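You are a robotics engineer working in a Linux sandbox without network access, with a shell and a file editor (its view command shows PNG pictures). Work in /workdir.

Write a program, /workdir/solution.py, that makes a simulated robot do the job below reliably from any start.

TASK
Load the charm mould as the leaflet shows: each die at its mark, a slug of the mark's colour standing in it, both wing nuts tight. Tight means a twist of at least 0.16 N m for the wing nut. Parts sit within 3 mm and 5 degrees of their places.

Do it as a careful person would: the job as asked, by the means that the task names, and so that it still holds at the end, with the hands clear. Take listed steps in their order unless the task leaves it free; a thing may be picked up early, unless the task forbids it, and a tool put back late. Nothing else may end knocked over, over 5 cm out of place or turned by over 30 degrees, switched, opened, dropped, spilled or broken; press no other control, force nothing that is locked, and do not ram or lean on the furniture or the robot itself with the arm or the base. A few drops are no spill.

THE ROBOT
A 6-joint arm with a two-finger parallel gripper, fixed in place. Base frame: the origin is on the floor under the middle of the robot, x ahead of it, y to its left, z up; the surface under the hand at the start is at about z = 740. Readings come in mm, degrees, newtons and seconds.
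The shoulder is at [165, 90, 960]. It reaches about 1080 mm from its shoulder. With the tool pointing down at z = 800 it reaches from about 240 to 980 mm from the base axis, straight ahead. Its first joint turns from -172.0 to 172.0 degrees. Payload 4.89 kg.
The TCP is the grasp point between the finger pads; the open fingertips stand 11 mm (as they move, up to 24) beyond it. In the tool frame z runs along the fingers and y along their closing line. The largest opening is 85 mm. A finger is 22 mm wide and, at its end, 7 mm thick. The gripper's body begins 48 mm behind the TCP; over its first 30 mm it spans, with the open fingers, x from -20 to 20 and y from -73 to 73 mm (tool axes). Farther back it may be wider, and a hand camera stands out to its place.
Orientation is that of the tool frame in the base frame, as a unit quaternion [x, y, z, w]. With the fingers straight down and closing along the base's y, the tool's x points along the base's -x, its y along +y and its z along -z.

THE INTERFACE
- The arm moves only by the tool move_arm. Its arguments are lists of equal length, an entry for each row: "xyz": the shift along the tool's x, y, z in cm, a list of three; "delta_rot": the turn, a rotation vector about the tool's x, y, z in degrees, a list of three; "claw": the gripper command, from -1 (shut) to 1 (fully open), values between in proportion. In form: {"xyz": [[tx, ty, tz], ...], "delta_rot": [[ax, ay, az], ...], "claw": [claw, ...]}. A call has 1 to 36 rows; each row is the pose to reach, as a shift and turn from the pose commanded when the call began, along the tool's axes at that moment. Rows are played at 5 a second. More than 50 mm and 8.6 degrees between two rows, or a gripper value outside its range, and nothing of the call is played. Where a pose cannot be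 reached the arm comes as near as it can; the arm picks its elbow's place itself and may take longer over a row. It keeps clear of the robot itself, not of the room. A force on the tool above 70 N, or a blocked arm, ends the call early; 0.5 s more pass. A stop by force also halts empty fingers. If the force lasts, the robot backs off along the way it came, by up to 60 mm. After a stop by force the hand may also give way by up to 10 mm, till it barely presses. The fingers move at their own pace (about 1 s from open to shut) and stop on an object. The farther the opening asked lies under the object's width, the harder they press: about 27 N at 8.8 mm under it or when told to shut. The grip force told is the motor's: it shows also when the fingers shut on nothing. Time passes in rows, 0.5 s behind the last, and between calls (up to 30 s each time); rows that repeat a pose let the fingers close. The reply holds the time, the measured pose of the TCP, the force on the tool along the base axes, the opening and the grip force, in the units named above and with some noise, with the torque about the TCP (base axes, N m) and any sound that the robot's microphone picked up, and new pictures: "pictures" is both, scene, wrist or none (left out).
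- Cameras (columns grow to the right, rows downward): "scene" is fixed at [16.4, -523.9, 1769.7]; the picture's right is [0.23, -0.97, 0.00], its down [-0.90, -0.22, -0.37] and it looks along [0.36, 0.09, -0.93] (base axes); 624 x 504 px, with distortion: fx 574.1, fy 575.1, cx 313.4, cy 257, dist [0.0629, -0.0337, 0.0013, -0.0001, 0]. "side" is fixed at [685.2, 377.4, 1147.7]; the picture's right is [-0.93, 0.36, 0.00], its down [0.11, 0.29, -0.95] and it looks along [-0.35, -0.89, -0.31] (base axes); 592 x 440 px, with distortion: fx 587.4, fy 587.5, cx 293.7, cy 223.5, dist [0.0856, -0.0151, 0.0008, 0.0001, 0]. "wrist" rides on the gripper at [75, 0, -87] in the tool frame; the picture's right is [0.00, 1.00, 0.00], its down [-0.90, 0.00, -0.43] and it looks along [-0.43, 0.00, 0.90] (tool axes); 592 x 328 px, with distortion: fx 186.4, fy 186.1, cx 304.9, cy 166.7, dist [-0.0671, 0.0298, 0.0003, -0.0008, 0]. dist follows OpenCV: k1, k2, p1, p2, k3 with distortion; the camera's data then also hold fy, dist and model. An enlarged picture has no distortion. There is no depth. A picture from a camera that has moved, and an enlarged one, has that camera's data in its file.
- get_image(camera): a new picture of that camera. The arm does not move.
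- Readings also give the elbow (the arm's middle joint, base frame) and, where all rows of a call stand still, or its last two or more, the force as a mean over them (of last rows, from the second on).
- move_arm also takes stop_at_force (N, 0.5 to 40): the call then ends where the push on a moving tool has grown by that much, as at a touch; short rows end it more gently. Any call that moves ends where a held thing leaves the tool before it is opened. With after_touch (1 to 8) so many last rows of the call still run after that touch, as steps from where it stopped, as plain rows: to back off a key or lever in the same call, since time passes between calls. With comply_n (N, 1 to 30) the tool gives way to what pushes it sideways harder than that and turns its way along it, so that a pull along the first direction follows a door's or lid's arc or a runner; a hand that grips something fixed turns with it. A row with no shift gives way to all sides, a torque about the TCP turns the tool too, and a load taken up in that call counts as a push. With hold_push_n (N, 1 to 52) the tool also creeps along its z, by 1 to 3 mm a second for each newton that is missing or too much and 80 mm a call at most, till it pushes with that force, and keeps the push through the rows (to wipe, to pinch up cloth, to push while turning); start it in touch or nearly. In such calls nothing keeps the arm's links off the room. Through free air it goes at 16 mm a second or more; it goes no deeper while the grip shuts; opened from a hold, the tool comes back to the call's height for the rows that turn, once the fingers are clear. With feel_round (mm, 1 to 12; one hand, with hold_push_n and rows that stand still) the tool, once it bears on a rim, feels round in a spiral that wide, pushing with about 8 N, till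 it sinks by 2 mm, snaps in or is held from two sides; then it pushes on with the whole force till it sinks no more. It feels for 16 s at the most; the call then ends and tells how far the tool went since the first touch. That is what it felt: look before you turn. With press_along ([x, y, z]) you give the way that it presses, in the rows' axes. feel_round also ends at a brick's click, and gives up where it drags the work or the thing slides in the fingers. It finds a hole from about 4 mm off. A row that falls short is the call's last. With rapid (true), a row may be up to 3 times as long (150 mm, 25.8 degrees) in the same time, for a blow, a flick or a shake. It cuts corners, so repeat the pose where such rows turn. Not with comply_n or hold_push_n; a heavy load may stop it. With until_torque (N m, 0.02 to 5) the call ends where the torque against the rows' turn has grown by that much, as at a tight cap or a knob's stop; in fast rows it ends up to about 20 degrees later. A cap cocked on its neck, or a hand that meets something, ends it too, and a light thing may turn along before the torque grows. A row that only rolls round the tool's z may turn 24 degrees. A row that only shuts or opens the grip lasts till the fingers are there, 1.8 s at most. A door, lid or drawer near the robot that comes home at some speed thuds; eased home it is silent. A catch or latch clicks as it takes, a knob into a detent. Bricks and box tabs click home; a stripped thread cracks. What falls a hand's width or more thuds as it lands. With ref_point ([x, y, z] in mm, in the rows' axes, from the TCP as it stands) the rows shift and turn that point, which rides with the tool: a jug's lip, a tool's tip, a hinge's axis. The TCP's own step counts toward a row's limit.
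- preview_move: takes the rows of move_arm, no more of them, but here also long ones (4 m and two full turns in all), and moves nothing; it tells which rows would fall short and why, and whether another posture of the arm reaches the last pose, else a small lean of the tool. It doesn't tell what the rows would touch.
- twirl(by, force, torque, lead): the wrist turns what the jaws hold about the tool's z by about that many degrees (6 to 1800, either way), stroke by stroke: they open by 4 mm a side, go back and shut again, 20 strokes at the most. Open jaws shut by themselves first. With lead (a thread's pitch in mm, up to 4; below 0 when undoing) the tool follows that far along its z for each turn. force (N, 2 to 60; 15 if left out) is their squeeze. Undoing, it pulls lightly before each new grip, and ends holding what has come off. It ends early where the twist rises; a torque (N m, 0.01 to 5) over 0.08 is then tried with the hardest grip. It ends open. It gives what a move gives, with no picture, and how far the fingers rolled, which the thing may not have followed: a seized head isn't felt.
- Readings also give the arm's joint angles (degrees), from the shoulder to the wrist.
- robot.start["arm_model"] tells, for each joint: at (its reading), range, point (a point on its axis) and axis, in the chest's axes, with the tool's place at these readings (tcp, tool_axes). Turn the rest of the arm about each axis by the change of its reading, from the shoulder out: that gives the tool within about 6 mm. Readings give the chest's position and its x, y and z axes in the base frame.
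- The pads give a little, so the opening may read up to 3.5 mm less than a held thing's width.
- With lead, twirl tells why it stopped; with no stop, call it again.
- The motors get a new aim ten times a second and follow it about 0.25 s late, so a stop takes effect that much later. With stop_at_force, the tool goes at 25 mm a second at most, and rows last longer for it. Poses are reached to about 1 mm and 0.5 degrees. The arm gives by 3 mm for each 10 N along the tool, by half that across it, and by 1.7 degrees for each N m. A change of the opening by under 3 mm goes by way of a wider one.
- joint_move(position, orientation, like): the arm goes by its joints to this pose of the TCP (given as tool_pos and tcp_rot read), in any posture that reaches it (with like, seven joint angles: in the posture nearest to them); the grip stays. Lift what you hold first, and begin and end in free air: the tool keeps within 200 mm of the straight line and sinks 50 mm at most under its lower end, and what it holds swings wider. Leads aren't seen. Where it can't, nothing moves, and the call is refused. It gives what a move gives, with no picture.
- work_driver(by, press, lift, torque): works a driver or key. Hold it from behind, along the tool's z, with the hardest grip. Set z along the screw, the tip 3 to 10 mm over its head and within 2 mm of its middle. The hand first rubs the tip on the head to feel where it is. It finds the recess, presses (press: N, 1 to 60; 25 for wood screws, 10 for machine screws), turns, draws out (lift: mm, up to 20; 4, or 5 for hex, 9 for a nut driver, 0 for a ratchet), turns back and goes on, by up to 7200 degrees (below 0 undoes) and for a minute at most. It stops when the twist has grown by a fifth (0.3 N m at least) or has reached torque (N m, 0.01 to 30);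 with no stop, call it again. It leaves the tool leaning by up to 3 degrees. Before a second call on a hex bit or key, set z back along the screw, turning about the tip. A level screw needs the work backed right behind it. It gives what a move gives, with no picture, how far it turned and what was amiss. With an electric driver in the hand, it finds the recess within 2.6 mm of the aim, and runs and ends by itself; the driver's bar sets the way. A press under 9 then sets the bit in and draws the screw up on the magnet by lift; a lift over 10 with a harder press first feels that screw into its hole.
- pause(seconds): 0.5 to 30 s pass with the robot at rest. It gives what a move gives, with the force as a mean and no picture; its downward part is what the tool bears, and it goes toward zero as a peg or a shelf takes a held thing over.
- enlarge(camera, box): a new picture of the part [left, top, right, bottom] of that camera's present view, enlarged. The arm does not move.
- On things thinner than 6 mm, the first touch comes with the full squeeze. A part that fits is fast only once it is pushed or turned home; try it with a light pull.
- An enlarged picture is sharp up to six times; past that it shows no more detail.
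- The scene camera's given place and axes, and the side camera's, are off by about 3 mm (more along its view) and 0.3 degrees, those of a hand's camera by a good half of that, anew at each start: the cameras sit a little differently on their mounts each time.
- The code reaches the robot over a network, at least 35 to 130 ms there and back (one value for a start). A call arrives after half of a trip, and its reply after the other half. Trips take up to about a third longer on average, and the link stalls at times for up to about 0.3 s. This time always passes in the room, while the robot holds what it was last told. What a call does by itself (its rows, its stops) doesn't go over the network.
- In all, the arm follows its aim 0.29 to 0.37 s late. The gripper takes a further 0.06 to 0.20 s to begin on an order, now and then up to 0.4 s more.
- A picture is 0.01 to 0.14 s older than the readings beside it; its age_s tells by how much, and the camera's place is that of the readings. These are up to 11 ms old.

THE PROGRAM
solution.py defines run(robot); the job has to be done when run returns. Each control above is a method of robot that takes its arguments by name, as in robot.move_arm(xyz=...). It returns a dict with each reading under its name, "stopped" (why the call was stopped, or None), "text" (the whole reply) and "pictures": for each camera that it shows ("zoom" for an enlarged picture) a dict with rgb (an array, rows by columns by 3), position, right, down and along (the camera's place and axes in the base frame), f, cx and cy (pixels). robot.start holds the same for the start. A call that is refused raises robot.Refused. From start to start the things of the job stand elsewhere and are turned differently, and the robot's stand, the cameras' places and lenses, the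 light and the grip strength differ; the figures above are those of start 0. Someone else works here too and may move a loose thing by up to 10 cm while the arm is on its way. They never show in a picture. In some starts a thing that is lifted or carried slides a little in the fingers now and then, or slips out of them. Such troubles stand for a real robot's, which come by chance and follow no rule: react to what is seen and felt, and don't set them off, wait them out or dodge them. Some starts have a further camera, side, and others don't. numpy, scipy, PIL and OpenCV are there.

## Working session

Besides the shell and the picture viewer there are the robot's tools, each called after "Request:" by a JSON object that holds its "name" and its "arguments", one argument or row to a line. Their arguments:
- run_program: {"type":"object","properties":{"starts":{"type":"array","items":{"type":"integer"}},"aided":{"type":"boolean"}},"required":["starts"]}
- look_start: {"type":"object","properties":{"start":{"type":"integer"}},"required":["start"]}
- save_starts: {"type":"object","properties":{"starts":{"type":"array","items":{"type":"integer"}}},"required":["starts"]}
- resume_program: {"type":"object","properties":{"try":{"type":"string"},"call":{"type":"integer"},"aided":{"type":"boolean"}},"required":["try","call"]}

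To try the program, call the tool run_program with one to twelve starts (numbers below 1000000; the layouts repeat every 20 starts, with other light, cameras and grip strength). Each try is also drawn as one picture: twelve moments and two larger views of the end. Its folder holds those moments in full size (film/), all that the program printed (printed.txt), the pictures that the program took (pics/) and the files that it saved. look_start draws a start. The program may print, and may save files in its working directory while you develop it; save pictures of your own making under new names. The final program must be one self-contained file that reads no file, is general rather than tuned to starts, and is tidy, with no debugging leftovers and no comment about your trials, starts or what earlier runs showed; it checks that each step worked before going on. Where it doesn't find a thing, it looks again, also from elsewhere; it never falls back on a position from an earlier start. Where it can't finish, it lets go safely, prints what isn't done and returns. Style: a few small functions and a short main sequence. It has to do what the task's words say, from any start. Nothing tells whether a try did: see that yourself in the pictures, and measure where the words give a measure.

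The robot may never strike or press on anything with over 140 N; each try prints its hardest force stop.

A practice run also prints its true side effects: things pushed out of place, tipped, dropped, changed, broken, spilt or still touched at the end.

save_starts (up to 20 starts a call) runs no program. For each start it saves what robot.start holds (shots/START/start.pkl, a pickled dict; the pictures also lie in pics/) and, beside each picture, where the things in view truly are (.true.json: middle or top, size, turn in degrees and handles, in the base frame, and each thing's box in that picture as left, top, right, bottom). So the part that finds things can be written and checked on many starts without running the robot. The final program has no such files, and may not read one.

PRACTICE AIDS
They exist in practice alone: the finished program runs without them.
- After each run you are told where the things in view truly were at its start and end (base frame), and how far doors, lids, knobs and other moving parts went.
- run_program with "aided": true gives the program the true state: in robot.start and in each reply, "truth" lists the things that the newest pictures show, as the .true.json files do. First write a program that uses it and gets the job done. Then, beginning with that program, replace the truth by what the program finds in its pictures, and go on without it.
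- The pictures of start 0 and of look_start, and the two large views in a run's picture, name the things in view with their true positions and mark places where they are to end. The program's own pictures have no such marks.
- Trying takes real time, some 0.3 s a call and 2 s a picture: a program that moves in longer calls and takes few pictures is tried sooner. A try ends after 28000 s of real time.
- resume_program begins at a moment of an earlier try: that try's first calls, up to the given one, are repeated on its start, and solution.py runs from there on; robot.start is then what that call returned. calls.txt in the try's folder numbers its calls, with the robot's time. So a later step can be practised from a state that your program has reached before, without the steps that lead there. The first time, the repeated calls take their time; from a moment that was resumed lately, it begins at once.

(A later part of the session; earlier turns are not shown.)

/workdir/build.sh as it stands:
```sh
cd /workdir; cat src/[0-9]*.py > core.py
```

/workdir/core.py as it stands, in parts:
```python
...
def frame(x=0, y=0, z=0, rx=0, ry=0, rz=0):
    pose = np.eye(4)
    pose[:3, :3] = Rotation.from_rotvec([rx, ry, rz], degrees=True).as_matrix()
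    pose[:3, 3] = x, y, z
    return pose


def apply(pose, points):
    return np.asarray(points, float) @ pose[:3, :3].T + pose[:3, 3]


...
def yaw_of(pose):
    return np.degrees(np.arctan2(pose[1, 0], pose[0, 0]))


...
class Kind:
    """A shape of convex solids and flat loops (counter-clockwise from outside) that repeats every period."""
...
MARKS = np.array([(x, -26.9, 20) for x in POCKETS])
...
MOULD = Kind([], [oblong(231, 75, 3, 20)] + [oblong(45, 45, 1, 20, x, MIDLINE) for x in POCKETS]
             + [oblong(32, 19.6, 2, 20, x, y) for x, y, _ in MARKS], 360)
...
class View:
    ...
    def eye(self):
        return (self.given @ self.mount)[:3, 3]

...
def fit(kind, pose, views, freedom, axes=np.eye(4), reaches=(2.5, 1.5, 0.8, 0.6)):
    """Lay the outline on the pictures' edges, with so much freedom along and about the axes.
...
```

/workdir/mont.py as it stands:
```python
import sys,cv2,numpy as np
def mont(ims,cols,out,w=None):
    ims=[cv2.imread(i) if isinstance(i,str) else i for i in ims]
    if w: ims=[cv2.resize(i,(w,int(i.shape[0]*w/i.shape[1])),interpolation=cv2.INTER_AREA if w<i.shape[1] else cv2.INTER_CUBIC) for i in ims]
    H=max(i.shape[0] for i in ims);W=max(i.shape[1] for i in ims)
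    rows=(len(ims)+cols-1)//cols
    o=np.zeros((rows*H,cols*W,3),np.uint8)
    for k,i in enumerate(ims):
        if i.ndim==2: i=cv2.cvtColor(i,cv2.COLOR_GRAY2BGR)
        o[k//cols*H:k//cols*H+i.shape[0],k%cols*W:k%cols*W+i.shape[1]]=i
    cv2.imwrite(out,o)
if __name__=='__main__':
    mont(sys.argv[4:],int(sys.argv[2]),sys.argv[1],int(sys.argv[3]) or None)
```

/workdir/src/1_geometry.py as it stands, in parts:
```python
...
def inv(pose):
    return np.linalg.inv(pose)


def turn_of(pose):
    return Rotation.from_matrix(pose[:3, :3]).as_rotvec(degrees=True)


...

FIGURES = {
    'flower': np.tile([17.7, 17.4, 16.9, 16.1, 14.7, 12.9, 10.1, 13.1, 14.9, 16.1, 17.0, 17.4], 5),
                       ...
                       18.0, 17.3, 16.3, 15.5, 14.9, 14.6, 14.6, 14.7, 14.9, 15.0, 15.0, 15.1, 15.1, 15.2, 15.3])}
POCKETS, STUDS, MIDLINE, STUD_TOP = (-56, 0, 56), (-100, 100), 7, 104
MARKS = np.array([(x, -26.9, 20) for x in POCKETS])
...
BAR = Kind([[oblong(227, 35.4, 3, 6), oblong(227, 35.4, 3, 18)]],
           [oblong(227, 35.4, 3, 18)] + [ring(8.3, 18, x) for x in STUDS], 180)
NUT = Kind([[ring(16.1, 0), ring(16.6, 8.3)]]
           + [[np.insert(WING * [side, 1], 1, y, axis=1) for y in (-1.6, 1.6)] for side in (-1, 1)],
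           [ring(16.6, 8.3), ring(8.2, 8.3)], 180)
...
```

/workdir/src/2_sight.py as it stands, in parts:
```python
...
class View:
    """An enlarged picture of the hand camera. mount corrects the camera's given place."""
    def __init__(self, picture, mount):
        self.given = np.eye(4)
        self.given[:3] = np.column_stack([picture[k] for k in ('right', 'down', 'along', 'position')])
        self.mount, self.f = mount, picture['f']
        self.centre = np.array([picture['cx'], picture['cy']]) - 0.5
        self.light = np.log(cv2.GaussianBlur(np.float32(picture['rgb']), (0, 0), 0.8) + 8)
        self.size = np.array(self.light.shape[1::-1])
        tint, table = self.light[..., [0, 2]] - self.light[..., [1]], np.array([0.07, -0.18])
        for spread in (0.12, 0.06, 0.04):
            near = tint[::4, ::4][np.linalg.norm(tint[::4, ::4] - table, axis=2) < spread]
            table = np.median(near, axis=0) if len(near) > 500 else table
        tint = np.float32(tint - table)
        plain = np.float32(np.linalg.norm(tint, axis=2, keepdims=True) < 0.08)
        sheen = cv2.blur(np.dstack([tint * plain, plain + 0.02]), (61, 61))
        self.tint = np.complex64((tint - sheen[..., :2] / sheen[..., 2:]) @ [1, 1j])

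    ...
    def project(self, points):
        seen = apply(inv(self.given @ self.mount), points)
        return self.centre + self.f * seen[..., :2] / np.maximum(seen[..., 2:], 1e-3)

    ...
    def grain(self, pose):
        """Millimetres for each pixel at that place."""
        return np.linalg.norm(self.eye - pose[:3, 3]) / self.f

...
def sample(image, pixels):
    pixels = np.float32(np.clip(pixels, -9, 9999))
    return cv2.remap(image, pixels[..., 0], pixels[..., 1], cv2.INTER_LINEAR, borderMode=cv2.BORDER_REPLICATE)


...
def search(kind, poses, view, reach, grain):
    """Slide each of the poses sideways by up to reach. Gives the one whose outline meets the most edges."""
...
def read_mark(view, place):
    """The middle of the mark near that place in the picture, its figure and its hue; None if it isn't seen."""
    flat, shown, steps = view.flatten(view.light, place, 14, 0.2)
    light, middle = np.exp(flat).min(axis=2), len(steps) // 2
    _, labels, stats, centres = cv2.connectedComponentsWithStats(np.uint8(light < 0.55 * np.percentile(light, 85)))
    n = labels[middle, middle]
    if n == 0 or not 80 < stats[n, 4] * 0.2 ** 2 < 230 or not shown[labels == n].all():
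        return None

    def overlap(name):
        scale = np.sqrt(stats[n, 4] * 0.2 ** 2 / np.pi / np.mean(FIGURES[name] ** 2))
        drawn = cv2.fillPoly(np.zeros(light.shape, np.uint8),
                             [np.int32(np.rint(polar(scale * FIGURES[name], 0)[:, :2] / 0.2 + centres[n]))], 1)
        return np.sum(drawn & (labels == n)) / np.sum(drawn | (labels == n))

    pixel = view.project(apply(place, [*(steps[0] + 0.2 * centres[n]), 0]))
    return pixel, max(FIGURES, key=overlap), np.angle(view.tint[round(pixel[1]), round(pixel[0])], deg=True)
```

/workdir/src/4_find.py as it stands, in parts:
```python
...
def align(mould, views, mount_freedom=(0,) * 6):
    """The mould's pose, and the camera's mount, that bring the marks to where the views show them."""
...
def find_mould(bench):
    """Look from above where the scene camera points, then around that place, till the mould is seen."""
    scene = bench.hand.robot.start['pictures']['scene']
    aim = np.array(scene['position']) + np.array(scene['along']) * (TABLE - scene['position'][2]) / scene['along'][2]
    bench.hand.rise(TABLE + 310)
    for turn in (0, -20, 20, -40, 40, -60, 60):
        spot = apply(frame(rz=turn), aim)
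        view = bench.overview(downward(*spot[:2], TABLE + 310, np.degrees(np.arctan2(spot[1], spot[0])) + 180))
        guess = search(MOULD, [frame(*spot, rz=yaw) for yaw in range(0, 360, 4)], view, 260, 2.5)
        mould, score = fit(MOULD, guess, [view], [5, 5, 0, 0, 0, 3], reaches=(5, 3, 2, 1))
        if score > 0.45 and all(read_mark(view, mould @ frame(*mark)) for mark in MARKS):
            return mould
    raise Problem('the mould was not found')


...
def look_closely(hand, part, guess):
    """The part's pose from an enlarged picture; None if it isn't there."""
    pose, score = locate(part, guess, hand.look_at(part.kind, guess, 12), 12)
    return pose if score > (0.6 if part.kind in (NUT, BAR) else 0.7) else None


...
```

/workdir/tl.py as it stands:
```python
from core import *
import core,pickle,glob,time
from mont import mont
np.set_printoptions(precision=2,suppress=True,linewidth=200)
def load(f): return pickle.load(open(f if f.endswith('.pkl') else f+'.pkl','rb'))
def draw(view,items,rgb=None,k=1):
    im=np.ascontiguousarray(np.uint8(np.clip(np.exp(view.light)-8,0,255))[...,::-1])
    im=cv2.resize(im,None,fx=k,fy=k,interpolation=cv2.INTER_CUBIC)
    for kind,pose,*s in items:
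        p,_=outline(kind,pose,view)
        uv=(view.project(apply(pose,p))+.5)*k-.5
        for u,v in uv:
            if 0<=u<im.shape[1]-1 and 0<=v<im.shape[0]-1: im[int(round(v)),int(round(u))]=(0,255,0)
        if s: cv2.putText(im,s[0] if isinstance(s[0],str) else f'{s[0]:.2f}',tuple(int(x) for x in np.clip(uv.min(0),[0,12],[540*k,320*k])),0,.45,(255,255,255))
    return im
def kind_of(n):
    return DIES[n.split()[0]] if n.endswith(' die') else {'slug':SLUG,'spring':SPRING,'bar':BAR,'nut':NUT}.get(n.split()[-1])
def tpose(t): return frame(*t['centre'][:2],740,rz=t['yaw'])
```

```bash
cd /workdir; cat runs/012_start4/log.txt | cut -c1-200 | head -30; cat runs/012_start25/log.txt | cut -c1-220| grep -v '^   '; ls runs/012_start25 runs/012_start4/pics; python3 mont.py v/a.png 3 592 $(ls runs/012_start4/pics/*zoom.png | head -3) runs/012_start25/k*.jpg
```

```text
    [1] move_arm 8 {} t2.4 [605.1, -59.6, 1052.4] j6 -14.5 F[0.4, -0.2, -0.4] T[-0.01, 0.0, 0.0] g85.1 
    [3] move_arm 7 {} t5.8 [549.9, -266.9, 1047.0] j6 -16.8 F[0.0, -0.3, 0.0] T[0.02, -0.03, -0.01] g85.1 
    [5] move_arm 12 {} t10.4 [588.2, 153.2, 1052.8] j6 -12.5 F[-1.5, -0.9, -0.4] T[0.0, -0.01, -0.03] g85.1 
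    [7] move_arm 17 {} t15.6 [420.4, -436.2, 1046.6] j6 -18.3 F[0.0, 0.1, -0.2] T[-0.01, 0.0, -0.02] g85.1 
    [9] move_arm 20 {} t21.5 [503.7, 342.9, 1049.1] j6 -10.3 F[0.7, -1.0, -0.1] T[0.01, 0.0, 0.01] g85.1 
    [10] move_arm 1 {} t22.4 [503.6, 342.9, 1049.1] j6 -10.3 F[-0.04, 0.23, 0.05] T[0.04, 0.0, 0.02] g85.1 
    [12] move_arm 20 {} t28.2 [296.6, -407.0, 1048.2] j6 -27.5 F[-0.3, -0.6, 0.5] T[0.01, 0.02, 0.01] g85.1 
    [13] move_arm 5 {} t29.9 [254.7, -556.2, 1050.6] j6 -18.3 F[-0.6, -0.2, 0.3] T[0.01, -0.03, 0.01] g85.1 
    [15] move_arm 20 {} t35.7 [327.5, 222.6, 1050.0] j6 -5.8 F[0.0, -0.1, 0.0] T[-0.02, -0.01, 0.0] g85.1 
    [16] move_arm 8 {} t38.0 [356.1, 495.7, 1048.7] j6 -8.7 F[-0.5, 0.3, 0.7] T[-0.03, 0.0, -0.02] g85.1 
[17] find_mould PROBLEM the mould was not found
[17] end real 25 cpu 9
[4] find_mould [603.62  95.75 740.     0.     0.   -89.98] score 0.7 cpu 1.1
[26] calibrate [('flower', np.float32(74.139175)), ('star', np.float32(-85.28521)), ('heart', np.float32(7.7934937))] [602.95  96.13 740.31   0.     0.   -89.82] mount [ 0.73 -0.89  2.92  0.18  0.2  -0.1 ] cpu 0.9
[37] look_closely flower die None [0.75, 0.67] truth flower die d=[-0.75  0.65  0.03] yaw 0.2 tilt 0 est 0.0 cpu 0.4
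[40] look_closely flower die None [0.81, 0.67] truth flower die d=[-0.8   1.55  0.01] yaw 0.1 tilt 0 est 0.0 cpu 0.4
[47] look_closely flower die [ 591.66  267.99  740.     -0.     -0.   -162.03] [0.83, 0.71] truth flower die d=[-1.19  0.4   0.01] yaw -0.0 tilt 0 est 0.0 cpu 0.5
[47] choose_grip flower die w42 tips 15 fits True roll -4 stretch 484 lean 0 at [-171.9   -10.74   -0.31] cpu 0.2
[56] look_closely flower die None [0.84, 0.67] truth flower die d=[0.21 0.5  0.01] yaw 0.2 tilt 0 est 0.0 cpu 0.3
[58] end real 50 cpu 10
runs/012_start25:
calls.txt
film
film.png
k0037_close_flower_die.jpg
k0037_close_flower_die.pkl
k0040_close_flower_die.jpg
k0040_close_flower_die.pkl
k0047_close_flower_die.jpg
k0047_close_flower_die.pkl
k0056_close_flower_die.jpg
k0056_close_flower_die.pkl
log.txt
pics
printed.txt
solution.py

runs/012_start4/pics:
000_scene.json
000_scene.png
000_side.json
000_side.png
000_wrist.json
000_wrist.png
002_zoom.json
002_zoom.png
005_zoom.json
005_zoom.png
007_zoom.json
007_zoom.png
010_zoom.json
010_zoom.png
014_zoom.json
014_zoom.png
018_zoom.json
018_zoom.png
022_zoom.json
022_zoom.png
```

View /workdir/v/a.png

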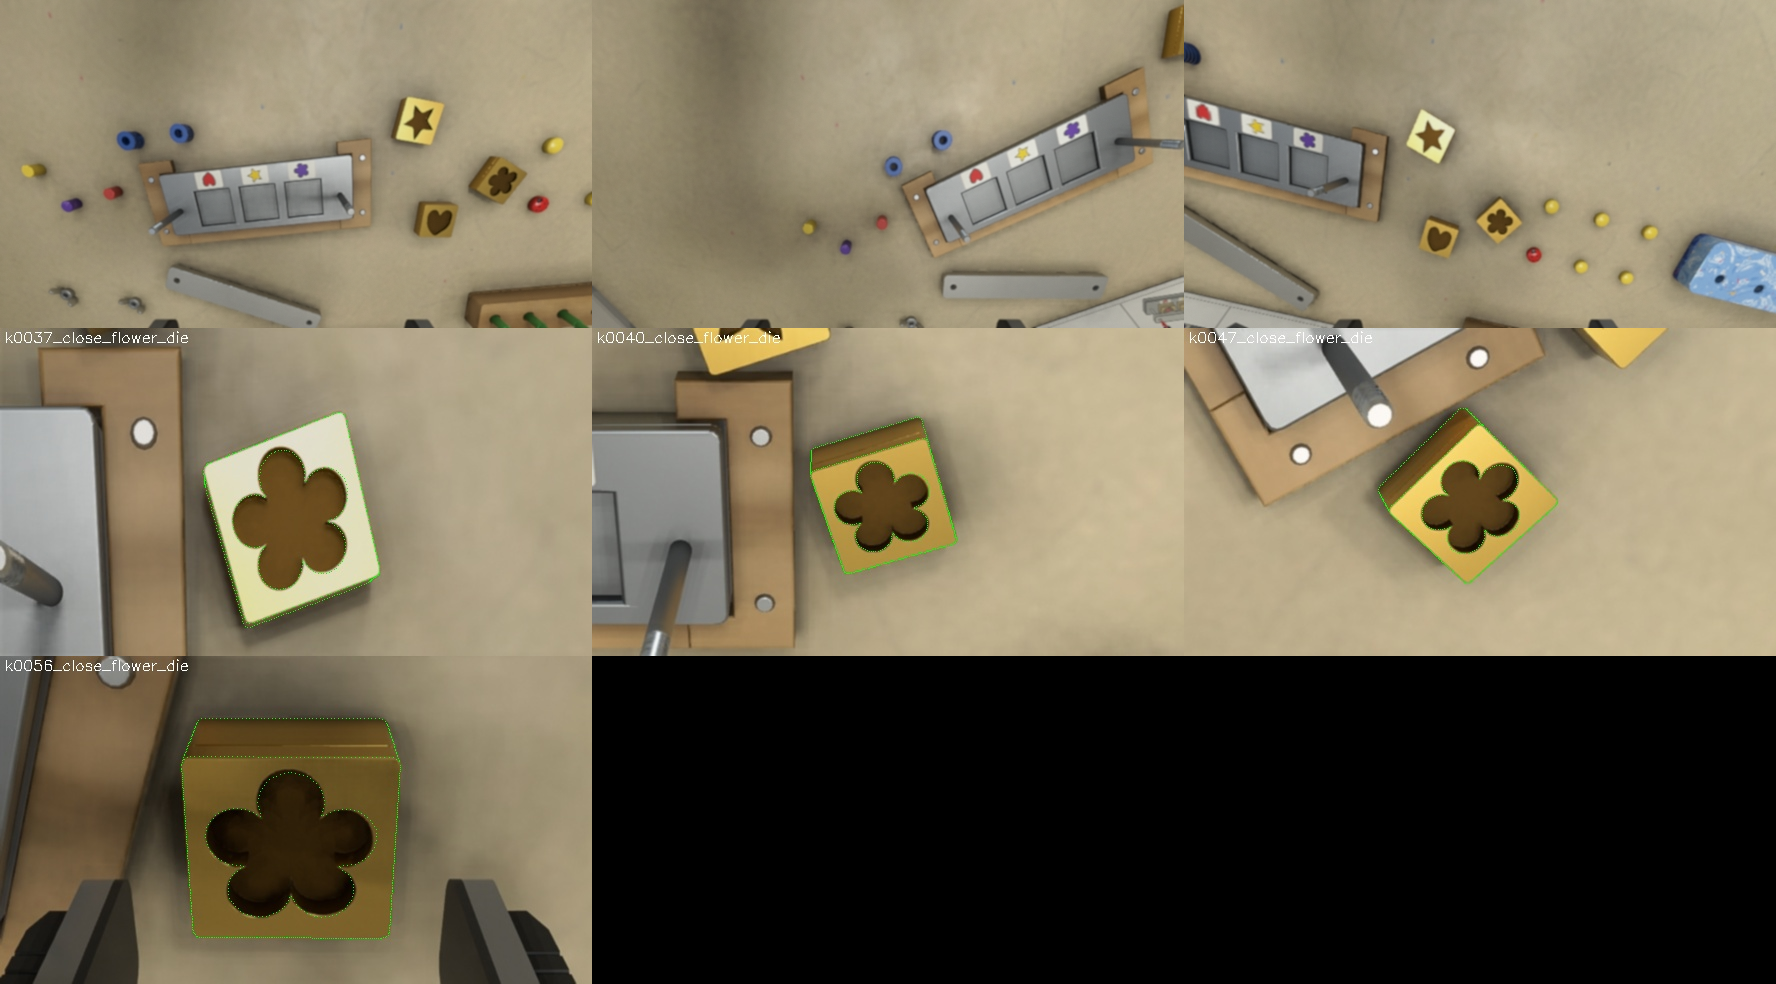

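```bash
cd /workdir; cat >> tl.py <<'E'
import json
def pic(f):
    f=f.replace('.png','').replace('.json',''); c=json.load(open(f+'.json')); c['rgb']=cv2.imread(f+'.png')[...,::-1]; return c
E
cat > t17.py <<'E'
from tl import *
for n in('002','005'):
    v=View(pic(f'runs/012_start4/pics/{n}_zoom'),np.eye(4))
    g=search(MOULD,[frame(605,-59,740,rz=y) for y in range(0,360,4)],v,260,2.5); print(g[:3,3],yaw_of(g))
    m,s=fit(MOULD,g,[v],[5,5,0,0,0,3],reaches=(5,3,2,1)); print(m[:3,3],yaw_of(m),s,[read_mark(v,m@frame(*k)) for k in MARKS])
D=pickle.load(open('closeups.pkl','rb')) if 0 else None
mounts=pickle.load(open('mounts3.pkl','rb')); Rr={}
for d in sorted(glob.glob('runs/011_start*')):
    T,M,my=pickle.load(open(d+'/T.pkl','rb'))
    for f in sorted(glob.glob(d+'/p*.pkl')):
        t=T[int(f.split('/p')[-1][:-4])]
        if not t['name'].endswith(' die'): continue
        k=kind_of(t['name']); v=View(load(f),mounts[d])
        P,s=fit(Kind(k.solids and [k.solids[0]],k.loops[:1],360),tpose(t),[v],[3,3,0,0,0,3])
        r=np.arange(6,20.2,.05); a=np.radians(np.arange(0,360,6))
        pts=np.stack([np.cos(a)[:,None]*r,np.sin(a)[:,None]*r,22+0*a[:,None]*r],-1)
        pr=sample(v.light[...,1].copy(),v.project(apply(P,pts))); g=cv2.GaussianBlur(np.gradient(pr,axis=1),(9,1),2)
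        Rr.setdefault(t['name'],[]).append(r[g.argmax(1)])
for n,r in Rr.items():
    r=np.array(r); print(n,np.round(np.median(r,0),1).tolist(),np.median(np.abs(r-np.median(r,0))), np.abs(r-np.median(r,0)).mean(1))
E
python3 t17.py
```

```text
[ 602.5 -106.5  740. ] -91.99999999999999
[ 601.39 -106.44  740.  ] -90.0027767544528 0.6698716987028644 [(array([301.15, 169.95]), 'flower', np.float32(74.627525)), None, (array([208.3 , 179.45]), 'heart', np.float32(9.012527))]
[ 600. -104.  740.] -91.99999999999999
[ 601.17 -104.52  740.  ] -90.04891949239976 0.6321549845545065 [(array([479.85, 129.65]), 'flower', np.float32(73.07684)), None, (array([383.3 , 175.36]), 'heart', np.float32(8.422003))]
flower die [18.2, 18.2, 17.7, 16.7, 15.2, 13.1, 9.8, 13.0, 14.7, 15.9, 16.8, 17.3, 17.3, 17.1, 16.5, 15.6, 14.3, 12.9, 9.7, 13.1, 14.9, 16.2, 17.0, 17.5, 17.5, 17.3, 16.6, 15.8, 14.4, 12.6, 9.4, 12.5, 14.1, 15.4, 16.1, 16.7, 17.0, 17.1, 16.8, 16.2, 14.9, 13.2, 9.8, 13.1, 14.5, 15.5, 16.1, 16.5, 16.6, 16.5, 16.2, 15.5, 14.4, 12.8, 9.9, 12.9, 14.9, 16.2, 17.3, 17.9] 0.09999999999999964 [0.14 0.09 0.16 0.06 0.09 0.15 0.15 0.15 0.15 0.09]
star die [18.5, 16.0, 13.7, 11.7, 10.2, 9.5, 9.2, 9.3, 9.9, 11.1, 12.8, 15.2, 17.6, 15.1, 12.8, 11.1, 9.9, 9.3, 9.2, 9.5, 10.2, 11.5, 13.2, 15.6, 17.8, 15.4, 12.9, 11.2, 9.9, 9.1, 8.9, 9.1, 9.7, 10.9, 12.7, 15.0, 17.2, 14.9, 12.8, 11.3, 10.1, 9.5, 9.3, 9.4, 9.8, 11.0, 12.6, 14.5, 16.8, 14.5, 12.5, 10.8, 9.7, 9.1, 9.0, 9.3, 10.0, 11.3, 13.3, 15.8] 0.09999999999999876 [0.11 0.17 0.13 0.1  0.12 0.19 0.07 0.08 0.18 0.09]
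heart die [15.3, 15.5, 16.0, 16.5, 17.1, 17.6, 17.9, 18.0, 18.0, 17.6, 17.0, 15.9, 14.4, 11.9, 9.4, 8.4, 9.3, 12.2, 14.7, 16.4, 17.4, 17.9, 18.1, 18.0, 17.7, 17.1, 16.5, 15.9, 15.3, 14.9, 14.7, 14.6, 14.4, 14.3, 14.2, 14.3, 14.4, 14.6, 14.9, 15.2, 15.6, 16.2, 16.9, 17.6, 18.0, 17.9, 17.2, 16.3, 15.4, 14.8, 14.6, 14.5, 14.7, 14.8, 14.9, 14.9, 15.0, 15.0, 15.1, 15.2] 0.07499999999999751 [0.17 0.07 0.07 0.07 0.11 0.04 0.1  0.06 0.09 0.07]
```

```bash
cd /workdir; python3 - <<'E'
import textwrap
s=open('src/1_geometry.py').read()
a=s.index("FIGURES = {"); b=s.index("POCKETS, STUDS")
F=dict(flower=[18.2, 18.2, 17.7, 16.7, 15.2, 13.1, 9.8, 13.0, 14.7, 15.9, 16.8, 17.3, 17.3, 17.1, 16.5, 15.6, 14.3, 12.9, 9.7, 13.1, 14.9, 16.2, 17.0, 17.5, 17.5, 17.3, 16.6, 15.8, 14.4, 12.6, 9.4, 12.5, 14.1, 15.4, 16.1, 16.7, 17.0, 17.1, 16.8, 16.2, 14.9, 13.2, 9.8, 13.1, 14.5, 15.5, 16.1, 16.5, 16.6, 16.5, 16.2, 15.5, 14.4, 12.8, 9.9, 12.9, 14.9, 16.2, 17.3, 17.9],
star=[18.5, 16.0, 13.7, 11.7, 10.2, 9.5, 9.2, 9.3, 9.9, 11.1, 12.8, 15.2, 17.6, 15.1, 12.8, 11.1, 9.9, 9.3, 9.2, 9.5, 10.2, 11.5, 13.2, 15.6, 17.8, 15.4, 12.9, 11.2, 9.9, 9.1, 8.9, 9.1, 9.7, 10.9, 12.7, 15.0, 17.2, 14.9, 12.8, 11.3, 10.1, 9.5, 9.3, 9.4, 9.8, 11.0, 12.6, 14.5, 16.8, 14.5, 12.5, 10.8, 9.7, 9.1, 9.0, 9.3, 10.0, 11.3, 13.3, 15.8],
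heart=[15.3, 15.5, 16.0, 16.5, 17.1, 17.6, 17.9, 18.0, 18.0, 17.6, 17.0, 15.9, 14.4, 11.9, 9.4, 8.4, 9.3, 12.2, 14.7, 16.4, 17.4, 17.9, 18.1, 18.0, 17.7, 17.1, 16.5, 15.9, 15.3, 14.9, 14.7, 14.6, 14.4, 14.3, 14.2, 14.3, 14.4, 14.6, 14.9, 15.2, 15.6, 16.2, 16.9, 17.6, 18.0, 17.9, 17.2, 16.3, 15.4, 14.8, 14.6, 14.5, 14.7, 14.8, 14.9, 14.9, 15.0, 15.0, 15.1, 15.2])
t="FIGURES = {  # the radius of each die's cavity, every 6 degrees\n"
for n,r in F.items():
    h=f"    '{n}': np.array(["
    t+=h+(",\n"+" "*len(h)).join(", ".join(map(str,r[i:i+15])) for i in range(0,60,15))+"]),\n"
t+="}\n"
open('src/1_geometry.py','w').write(s[:a]+t+s[b:])
s=open('src/2_sight.py').read()
a=s.index("    light, middle = np.exp(flat)"); b=s.index("    def overlap")
s=s[:a]+"""    ink, middle = np.ptp(np.exp(flat), axis=2), len(steps) // 2
    _, labels, stats, centres = cv2.connectedComponentsWithStats(np.uint8(2 * ink > ink[middle, middle] + np.median(ink)))
    n = labels[middle, middle]
    if n == 0 or ink[middle, middle] < 30 or not 50 < stats[n, 4] * 0.2 ** 2 < 230 or not shown[labels == n].all():
        return None

"""+s[b:].replace("light.shape","ink.shape")
open('src/2_sight.py','w').write(s)
s=open('src/4_find.py').read()
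s=s.replace("if score > 0.45 and all(read_mark(view, mould @ frame(*mark)) for mark in MARKS):","if score > 0.45 and sum(bool(read_mark(view, mould @ frame(*mark))) for mark in MARKS) >= 2:")
s=s.replace("return pose if score > (0.6 if part.kind in (NUT, BAR) else 0.7) else None","return pose if score > (0.58 if part.kind in (NUT, BAR) else 0.66) else None")
open('src/4_find.py','w').write(s)
E
sh build.sh; cat > t18.py <<'E'
from tl import *
mounts=pickle.load(open('mounts3.pkl','rb')); MP=pickle.load(open('moulds3.pkl','rb')); E=[]
for d in sorted(glob.glob('runs/011_start*')):
    V=[View(load(d+f'/c{k}'),np.eye(4)) for k in range(5)]
    m=MP[d]@frame(1,1)
    for _ in range(2): m=align(m,V,(2,2,2.5,.2,.2,.2))
    e=np.array([[(v.project(apply(m,k))-read_mark(v,m@frame(*k))[0])*v.grain(m) for k in MARKS] for v in V]); E.append(e)
    q=inv(MP[d])@m
    print(d,q[:3,3],turn_of(q)[2:],V[0].mount[:3,3]-mounts[d][:3,3],round(e.std(),3),''.join(read_mark(v,m@frame(*k))[1][0] for v in V for k in MARKS),[bool(read_mark(View(load(d+'/aim'),mounts[d]),m@frame(*k)@frame(1.5,1.5))) for k in MARKS])
print(np.mean(E,0).reshape(5,6))
E
python3 t18.py
```

```text
runs/011_start21 [-0.05  0.02  0.  ] [-0.03] [-0.18 -0.5   0.25] 0.053 fshfshffhfshfsh [True, True, True]
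runs/011_start22 [-0.06 -0.01  0.06] [-0.01] [-0.    0.03  0.27] 0.073 fshfshffhffhfsh [True, True, True]
runs/011_start25 [-0.12  0.04  0.03] [0.07] [-0.36 -0.24 -0.05] 0.062 fshfshffhffhfsh [True, True, True]
runs/011_start26 [-0.07 -0.    0.05] [0.] [ 0.08 -0.08  0.2 ] 0.079 fshfshffhffhfsh [True, True, True]
runs/011_start27 [-0.07  0.    0.03] [-0.06] [-0.35 -0.15  0.2 ] 0.072 fshfshffhffhfsh [True, True, True]
runs/011_start29 [-0.05  0.02  0.05] [-0.06] [-0.29  0.34  0.23] 0.115 fshfshffhffhfsh [True, True, True]
runs/011_start32 [-0.12 -0.    0.02] [0.09] [-0.53 -0.18  0.25] 0.151 fshfshffhffhfsh [True, True, True]
runs/011_start34 [-0.12  0.    0.03] [0.12] [-0.87  0.12  0.07] 0.099 fshfshffhffhfsh [True, True, True]
runs/011_start36 [-0.05  0.02  0.04] [-0.] [ 0.03 -0.21  0.17] 0.098 fshfshffhffhfsh [True, True, True]
runs/011_start37 [-0.03  0.02  0.02] [0.01] [-0.17 -0.23  0.18] 0.081 fshfshffhfshfsh [True, True, True]
[[-0.04 -0.   -0.06 -0.07 -0.   -0.02]
 [ 0.03  0.02  0.01 -0.05 -0.02  0.  ]
 [ 0.08 -0.01 -0.01  0.02  0.03  0.01]
 [-0.01  0.08  0.06  0.01 -0.07  0.06]
 [-0.01 -0.01  0.01 -0.06  0.    0.02]]
```

```bash
cd /workdir; python3 - <<'E'
s=open('src/2_sight.py').read()
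a=s.index("    ink, middle = np.ptp"); b=s.index("    def overlap")
s=s[:a]+"""    light, middle = np.exp(flat).min(axis=2), len(steps) // 2
    ink = np.uint8(light < 0.55 * light[middle, middle] + 0.45 * np.percentile(light, 80))
    _, labels, stats, centres = cv2.connectedComponentsWithStats(ink)
    n = labels[middle, middle]
    if n == 0 or not 55 < stats[n, 4] * 0.2 ** 2 < 230 or not shown[labels == n].all():
        return None

"""+s[b:]
open('src/2_sight.py','w').write(s)
E
sh build.sh; python3 t18.py; python3 t17.py | head -4
```

```text
runs/011_start21 [-0.01  0.05 -0.02] [-0.01] [-0.02 -0.18 -0.  ] 0.061 fshfshfshfshfsh [True, True, True]
runs/011_start22 [ 0.    0.05 -0.  ] [-0.05] [ 0.12  0.05 -0.03] 0.065 fshfshfshfshfsh [True, True, True]
runs/011_start25 [-0.    0.06 -0.01] [0.01] [ 0.06 -0.11  0.02] 0.06 fshfshfshfshfsh [True, True, True]
runs/011_start26 [-0.01  0.05  0.02] [-0.] [0.06 0.02 0.  ] 0.069 fshfshfshfshfsh [True, True, True]
runs/011_start27 [ 0.01  0.06 -0.02] [-0.05] [ 0.04 -0.   -0.03] 0.079 fshfshfshfshfsh [True, True, True]
runs/011_start29 [0.   0.05 0.02] [-0.] [ 0.06  0.4  -0.1 ] 0.123 fshfshfshfshfsh [True, True, True]
runs/011_start32 [-0.04  0.05 -0.01] [0.09] [-0.09 -0.28  0.06] 0.137 fshfshfshfshfsh [True, True, True]
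runs/011_start34 [-0.04  0.07  0.  ] [0.07] [-0.17 -0.21 -0.03] 0.128 fshfshfshfshfsh [True, True, True]
runs/011_start36 [-0.02  0.06  0.01] [0.02] [ 0.05 -0.11 -0.04] 0.094 fshfshfshfshfsh [True, True, True]
runs/011_start37 [ 0.    0.05 -0.01] [-0.02] [-0.06 -0.06 -0.02] 0.082 fshfshfshfshfsh [True, True, True]
[[-0.08  0.02  0.01 -0.04 -0.07  0.06]
 [-0.02  0.02 -0.   -0.06  0.02  0.03]
 [ 0.03 -0.03 -0.06 -0.01  0.06  0.01]
 [-0.03 -0.01  0.05  0.09  0.02 -0.04]
 [ 0.    0.01  0.02 -0.05  0.05  0.02]]
[ 602.5 -106.5  740. ] -91.99999999999999
[ 601.39 -106.44  740.  ] -90.0027767544528 0.6698716987028644 [(array([301.14, 169.95]), 'flower', np.float32(74.627525)), (array([254.46, 174.84]), 'flower', np.float32(-86.1769)), (array([208.31, 179.47]), 'heart', np.float32(9.012527))]
[ 600. -104.  740.] -91.99999999999999
[ 601.17 -104.52  740.  ] -90.04891949239976 0.6321549845545065 [(array([479.84, 129.71]), 'flower', np.float32(73.07684)), (array([430.13, 153.3 ]), 'flower', np.float32(-87.73667)), (array([383.3, 175.4]), 'heart', np.float32(8.422003))]
```

Request:
{"name": "run_program", "arguments": {
  "starts": [4,25],
  "aided": true
}}

```text
start 4: the program ran to its end; ended at 380 s after 298 calls; force stops 0; side effects: none; picture: runs/013_start4/film.png
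truly, at the start (base frame, mm): flower die middle [613.0, 188.0, 751.0], turned -33.0 degrees; plastic slug middle [590.0, -344.0, 751.0], turned -101.0 degrees; star die middle [538.0, 86.0, 751.0], turned -15.0 degrees; plastic slug middle [545.0, -373.0, 751.0], turned -67.0 degrees; heart die middle [655.0, 118.0, 751.0], turned 84.0 degrees; plastic slug middle [580.0, -286.0, 751.0], turned -12.0 degrees; press bar middle [750.0, -147.0, 749.0], turned -116.0 degrees; die spring middle [524.0, -243.0, 752.0], turned 117.0 degrees; die spring middle [523.0, -182.0, 752.0], turned 21.0 degrees; wing nut middle [743.0, -316.0, 750.0], turned -129.0 degrees; wing nut middle [718.0, -411.0, 750.0], turned 39.0 degrees; mould base middle [603.0, -105.0, 792.0], turned -90.0 degrees
truly, at the end (base frame, mm): flower die middle [610.0, -48.0, 765.0], turned -90.0 degrees; plastic slug middle [609.0, -47.0, 781.0], turned -146.0 degrees; star die middle [610.0, -105.0, 765.0], turned -90.0 degrees; plastic slug middle [527.0, -356.0, 751.0], turned 1.0 degrees; heart die middle [610.0, -161.0, 765.0], turned -90.0 degrees; plastic slug middle [580.0, -286.0, 751.0], turned -12.0 degrees; press bar middle [750.0, -147.0, 749.0], turned -116.0 degrees; die spring middle [524.0, -243.0, 752.0], turned 117.0 degrees; die spring middle [523.0, -182.0, 752.0], turned 21.0 degrees; wing nut middle [743.0, -316.0, 750.0], turned -129.0 degrees; wing nut middle [718.0, -411.0, 750.0], turned 39.0 degrees; mould base middle [603.0, -105.0, 792.0], turned -90.0 degrees; leaflet middle [933.0, -96.0, 873.0], turned -91.0 degrees; tall stem middle [800.0, 203.0, 818.0], turned -90.0 degrees; flower centre middle [580.0, 250.0, 746.0], turned -90.0 degrees; ladybird middle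 [650.0, 250.0, 746.0], turned -60.0 degrees
slug for the star: the arm was stopped on its way
Not done: the arm was stopped on its way

start 25: the program ran to its end; ended at 68 s after 48 calls; force stops 0; side effects: none; picture: runs/013_start25/film.png
truly, at the start (base frame, mm): flower die middle [593.0, 267.0, 751.0], turned -162.0 degrees; plastic slug middle [493.0, -44.0, 751.0], turned -82.0 degrees; star die middle [519.0, 222.0, 751.0], turned 108.0 degrees; plastic slug middle [732.0, -136.0, 751.0], turned -48.0 degrees; heart die middle [698.0, 357.0, 751.0], turned 64.0 degrees; plastic slug middle [467.0, 13.0, 751.0], turned -87.0 degrees; press bar middle [746.0, 52.0, 749.0], turned -93.0 degrees; die spring middle [511.0, -148.0, 752.0], turned -168.0 degrees; die spring middle [568.0, -101.0, 752.0], turned -157.0 degrees; wing nut middle [675.0, -182.0, 750.0], turned -102.0 degrees; wing nut middle [625.0, -227.0, 750.0], turned 30.0 degrees; flower centre middle [580.0, 450.0, 746.0], turned -90.0 degrees; mould base middle [603.0, 95.0, 792.0], turned -90.0 degrees; ladybird middle [650.0, 450.0, 746.0], turned -60.0 degrees; flower centre middle [580.0, 520.0, 746.0], turned -90.0 degrees; flower centre middle [650.0, 520.0, 746.0], turned -90.0 degrees
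truly, at the end (base frame, mm): flower die middle [648.0, 289.0, 751.0], turned -162.0 degrees; plastic slug middle [493.0, -44.0, 751.0], turned -82.0 degrees; star die middle [519.0, 222.0, 751.0], turned 108.0 degrees; plastic slug middle [732.0, -136.0, 751.0], turned -48.0 degrees; heart die middle [698.0, 357.0, 751.0], turned 64.0 degrees; plastic slug middle [467.0, 13.0, 751.0], turned -87.0 degrees; press bar middle [746.0, 52.0, 749.0], turned -93.0 degrees; die spring middle [511.0, -148.0, 752.0], turned -168.0 degrees; die spring middle [568.0, -101.0, 752.0], turned -157.0 degrees; wing nut middle [675.0, -182.0, 750.0], turned -102.0 degrees; wing nut middle [625.0, -227.0, 750.0], turned 30.0 degrees; mould base middle [603.0, 95.0, 792.0], turned -90.0 degrees; flower centre middle [580.0, 450.0, 746.0], turned -90.0 degrees; ladybird middle [650.0, 450.0, 746.0], turned -60.0 degrees; tall stem middle [800.0, 403.0, 818.0], turned -90.0 degrees; short stem middle [800.0, 449.0, 798.0], turned -90.0 degrees
flower die: it has been moved
Not done: it has been moved
```

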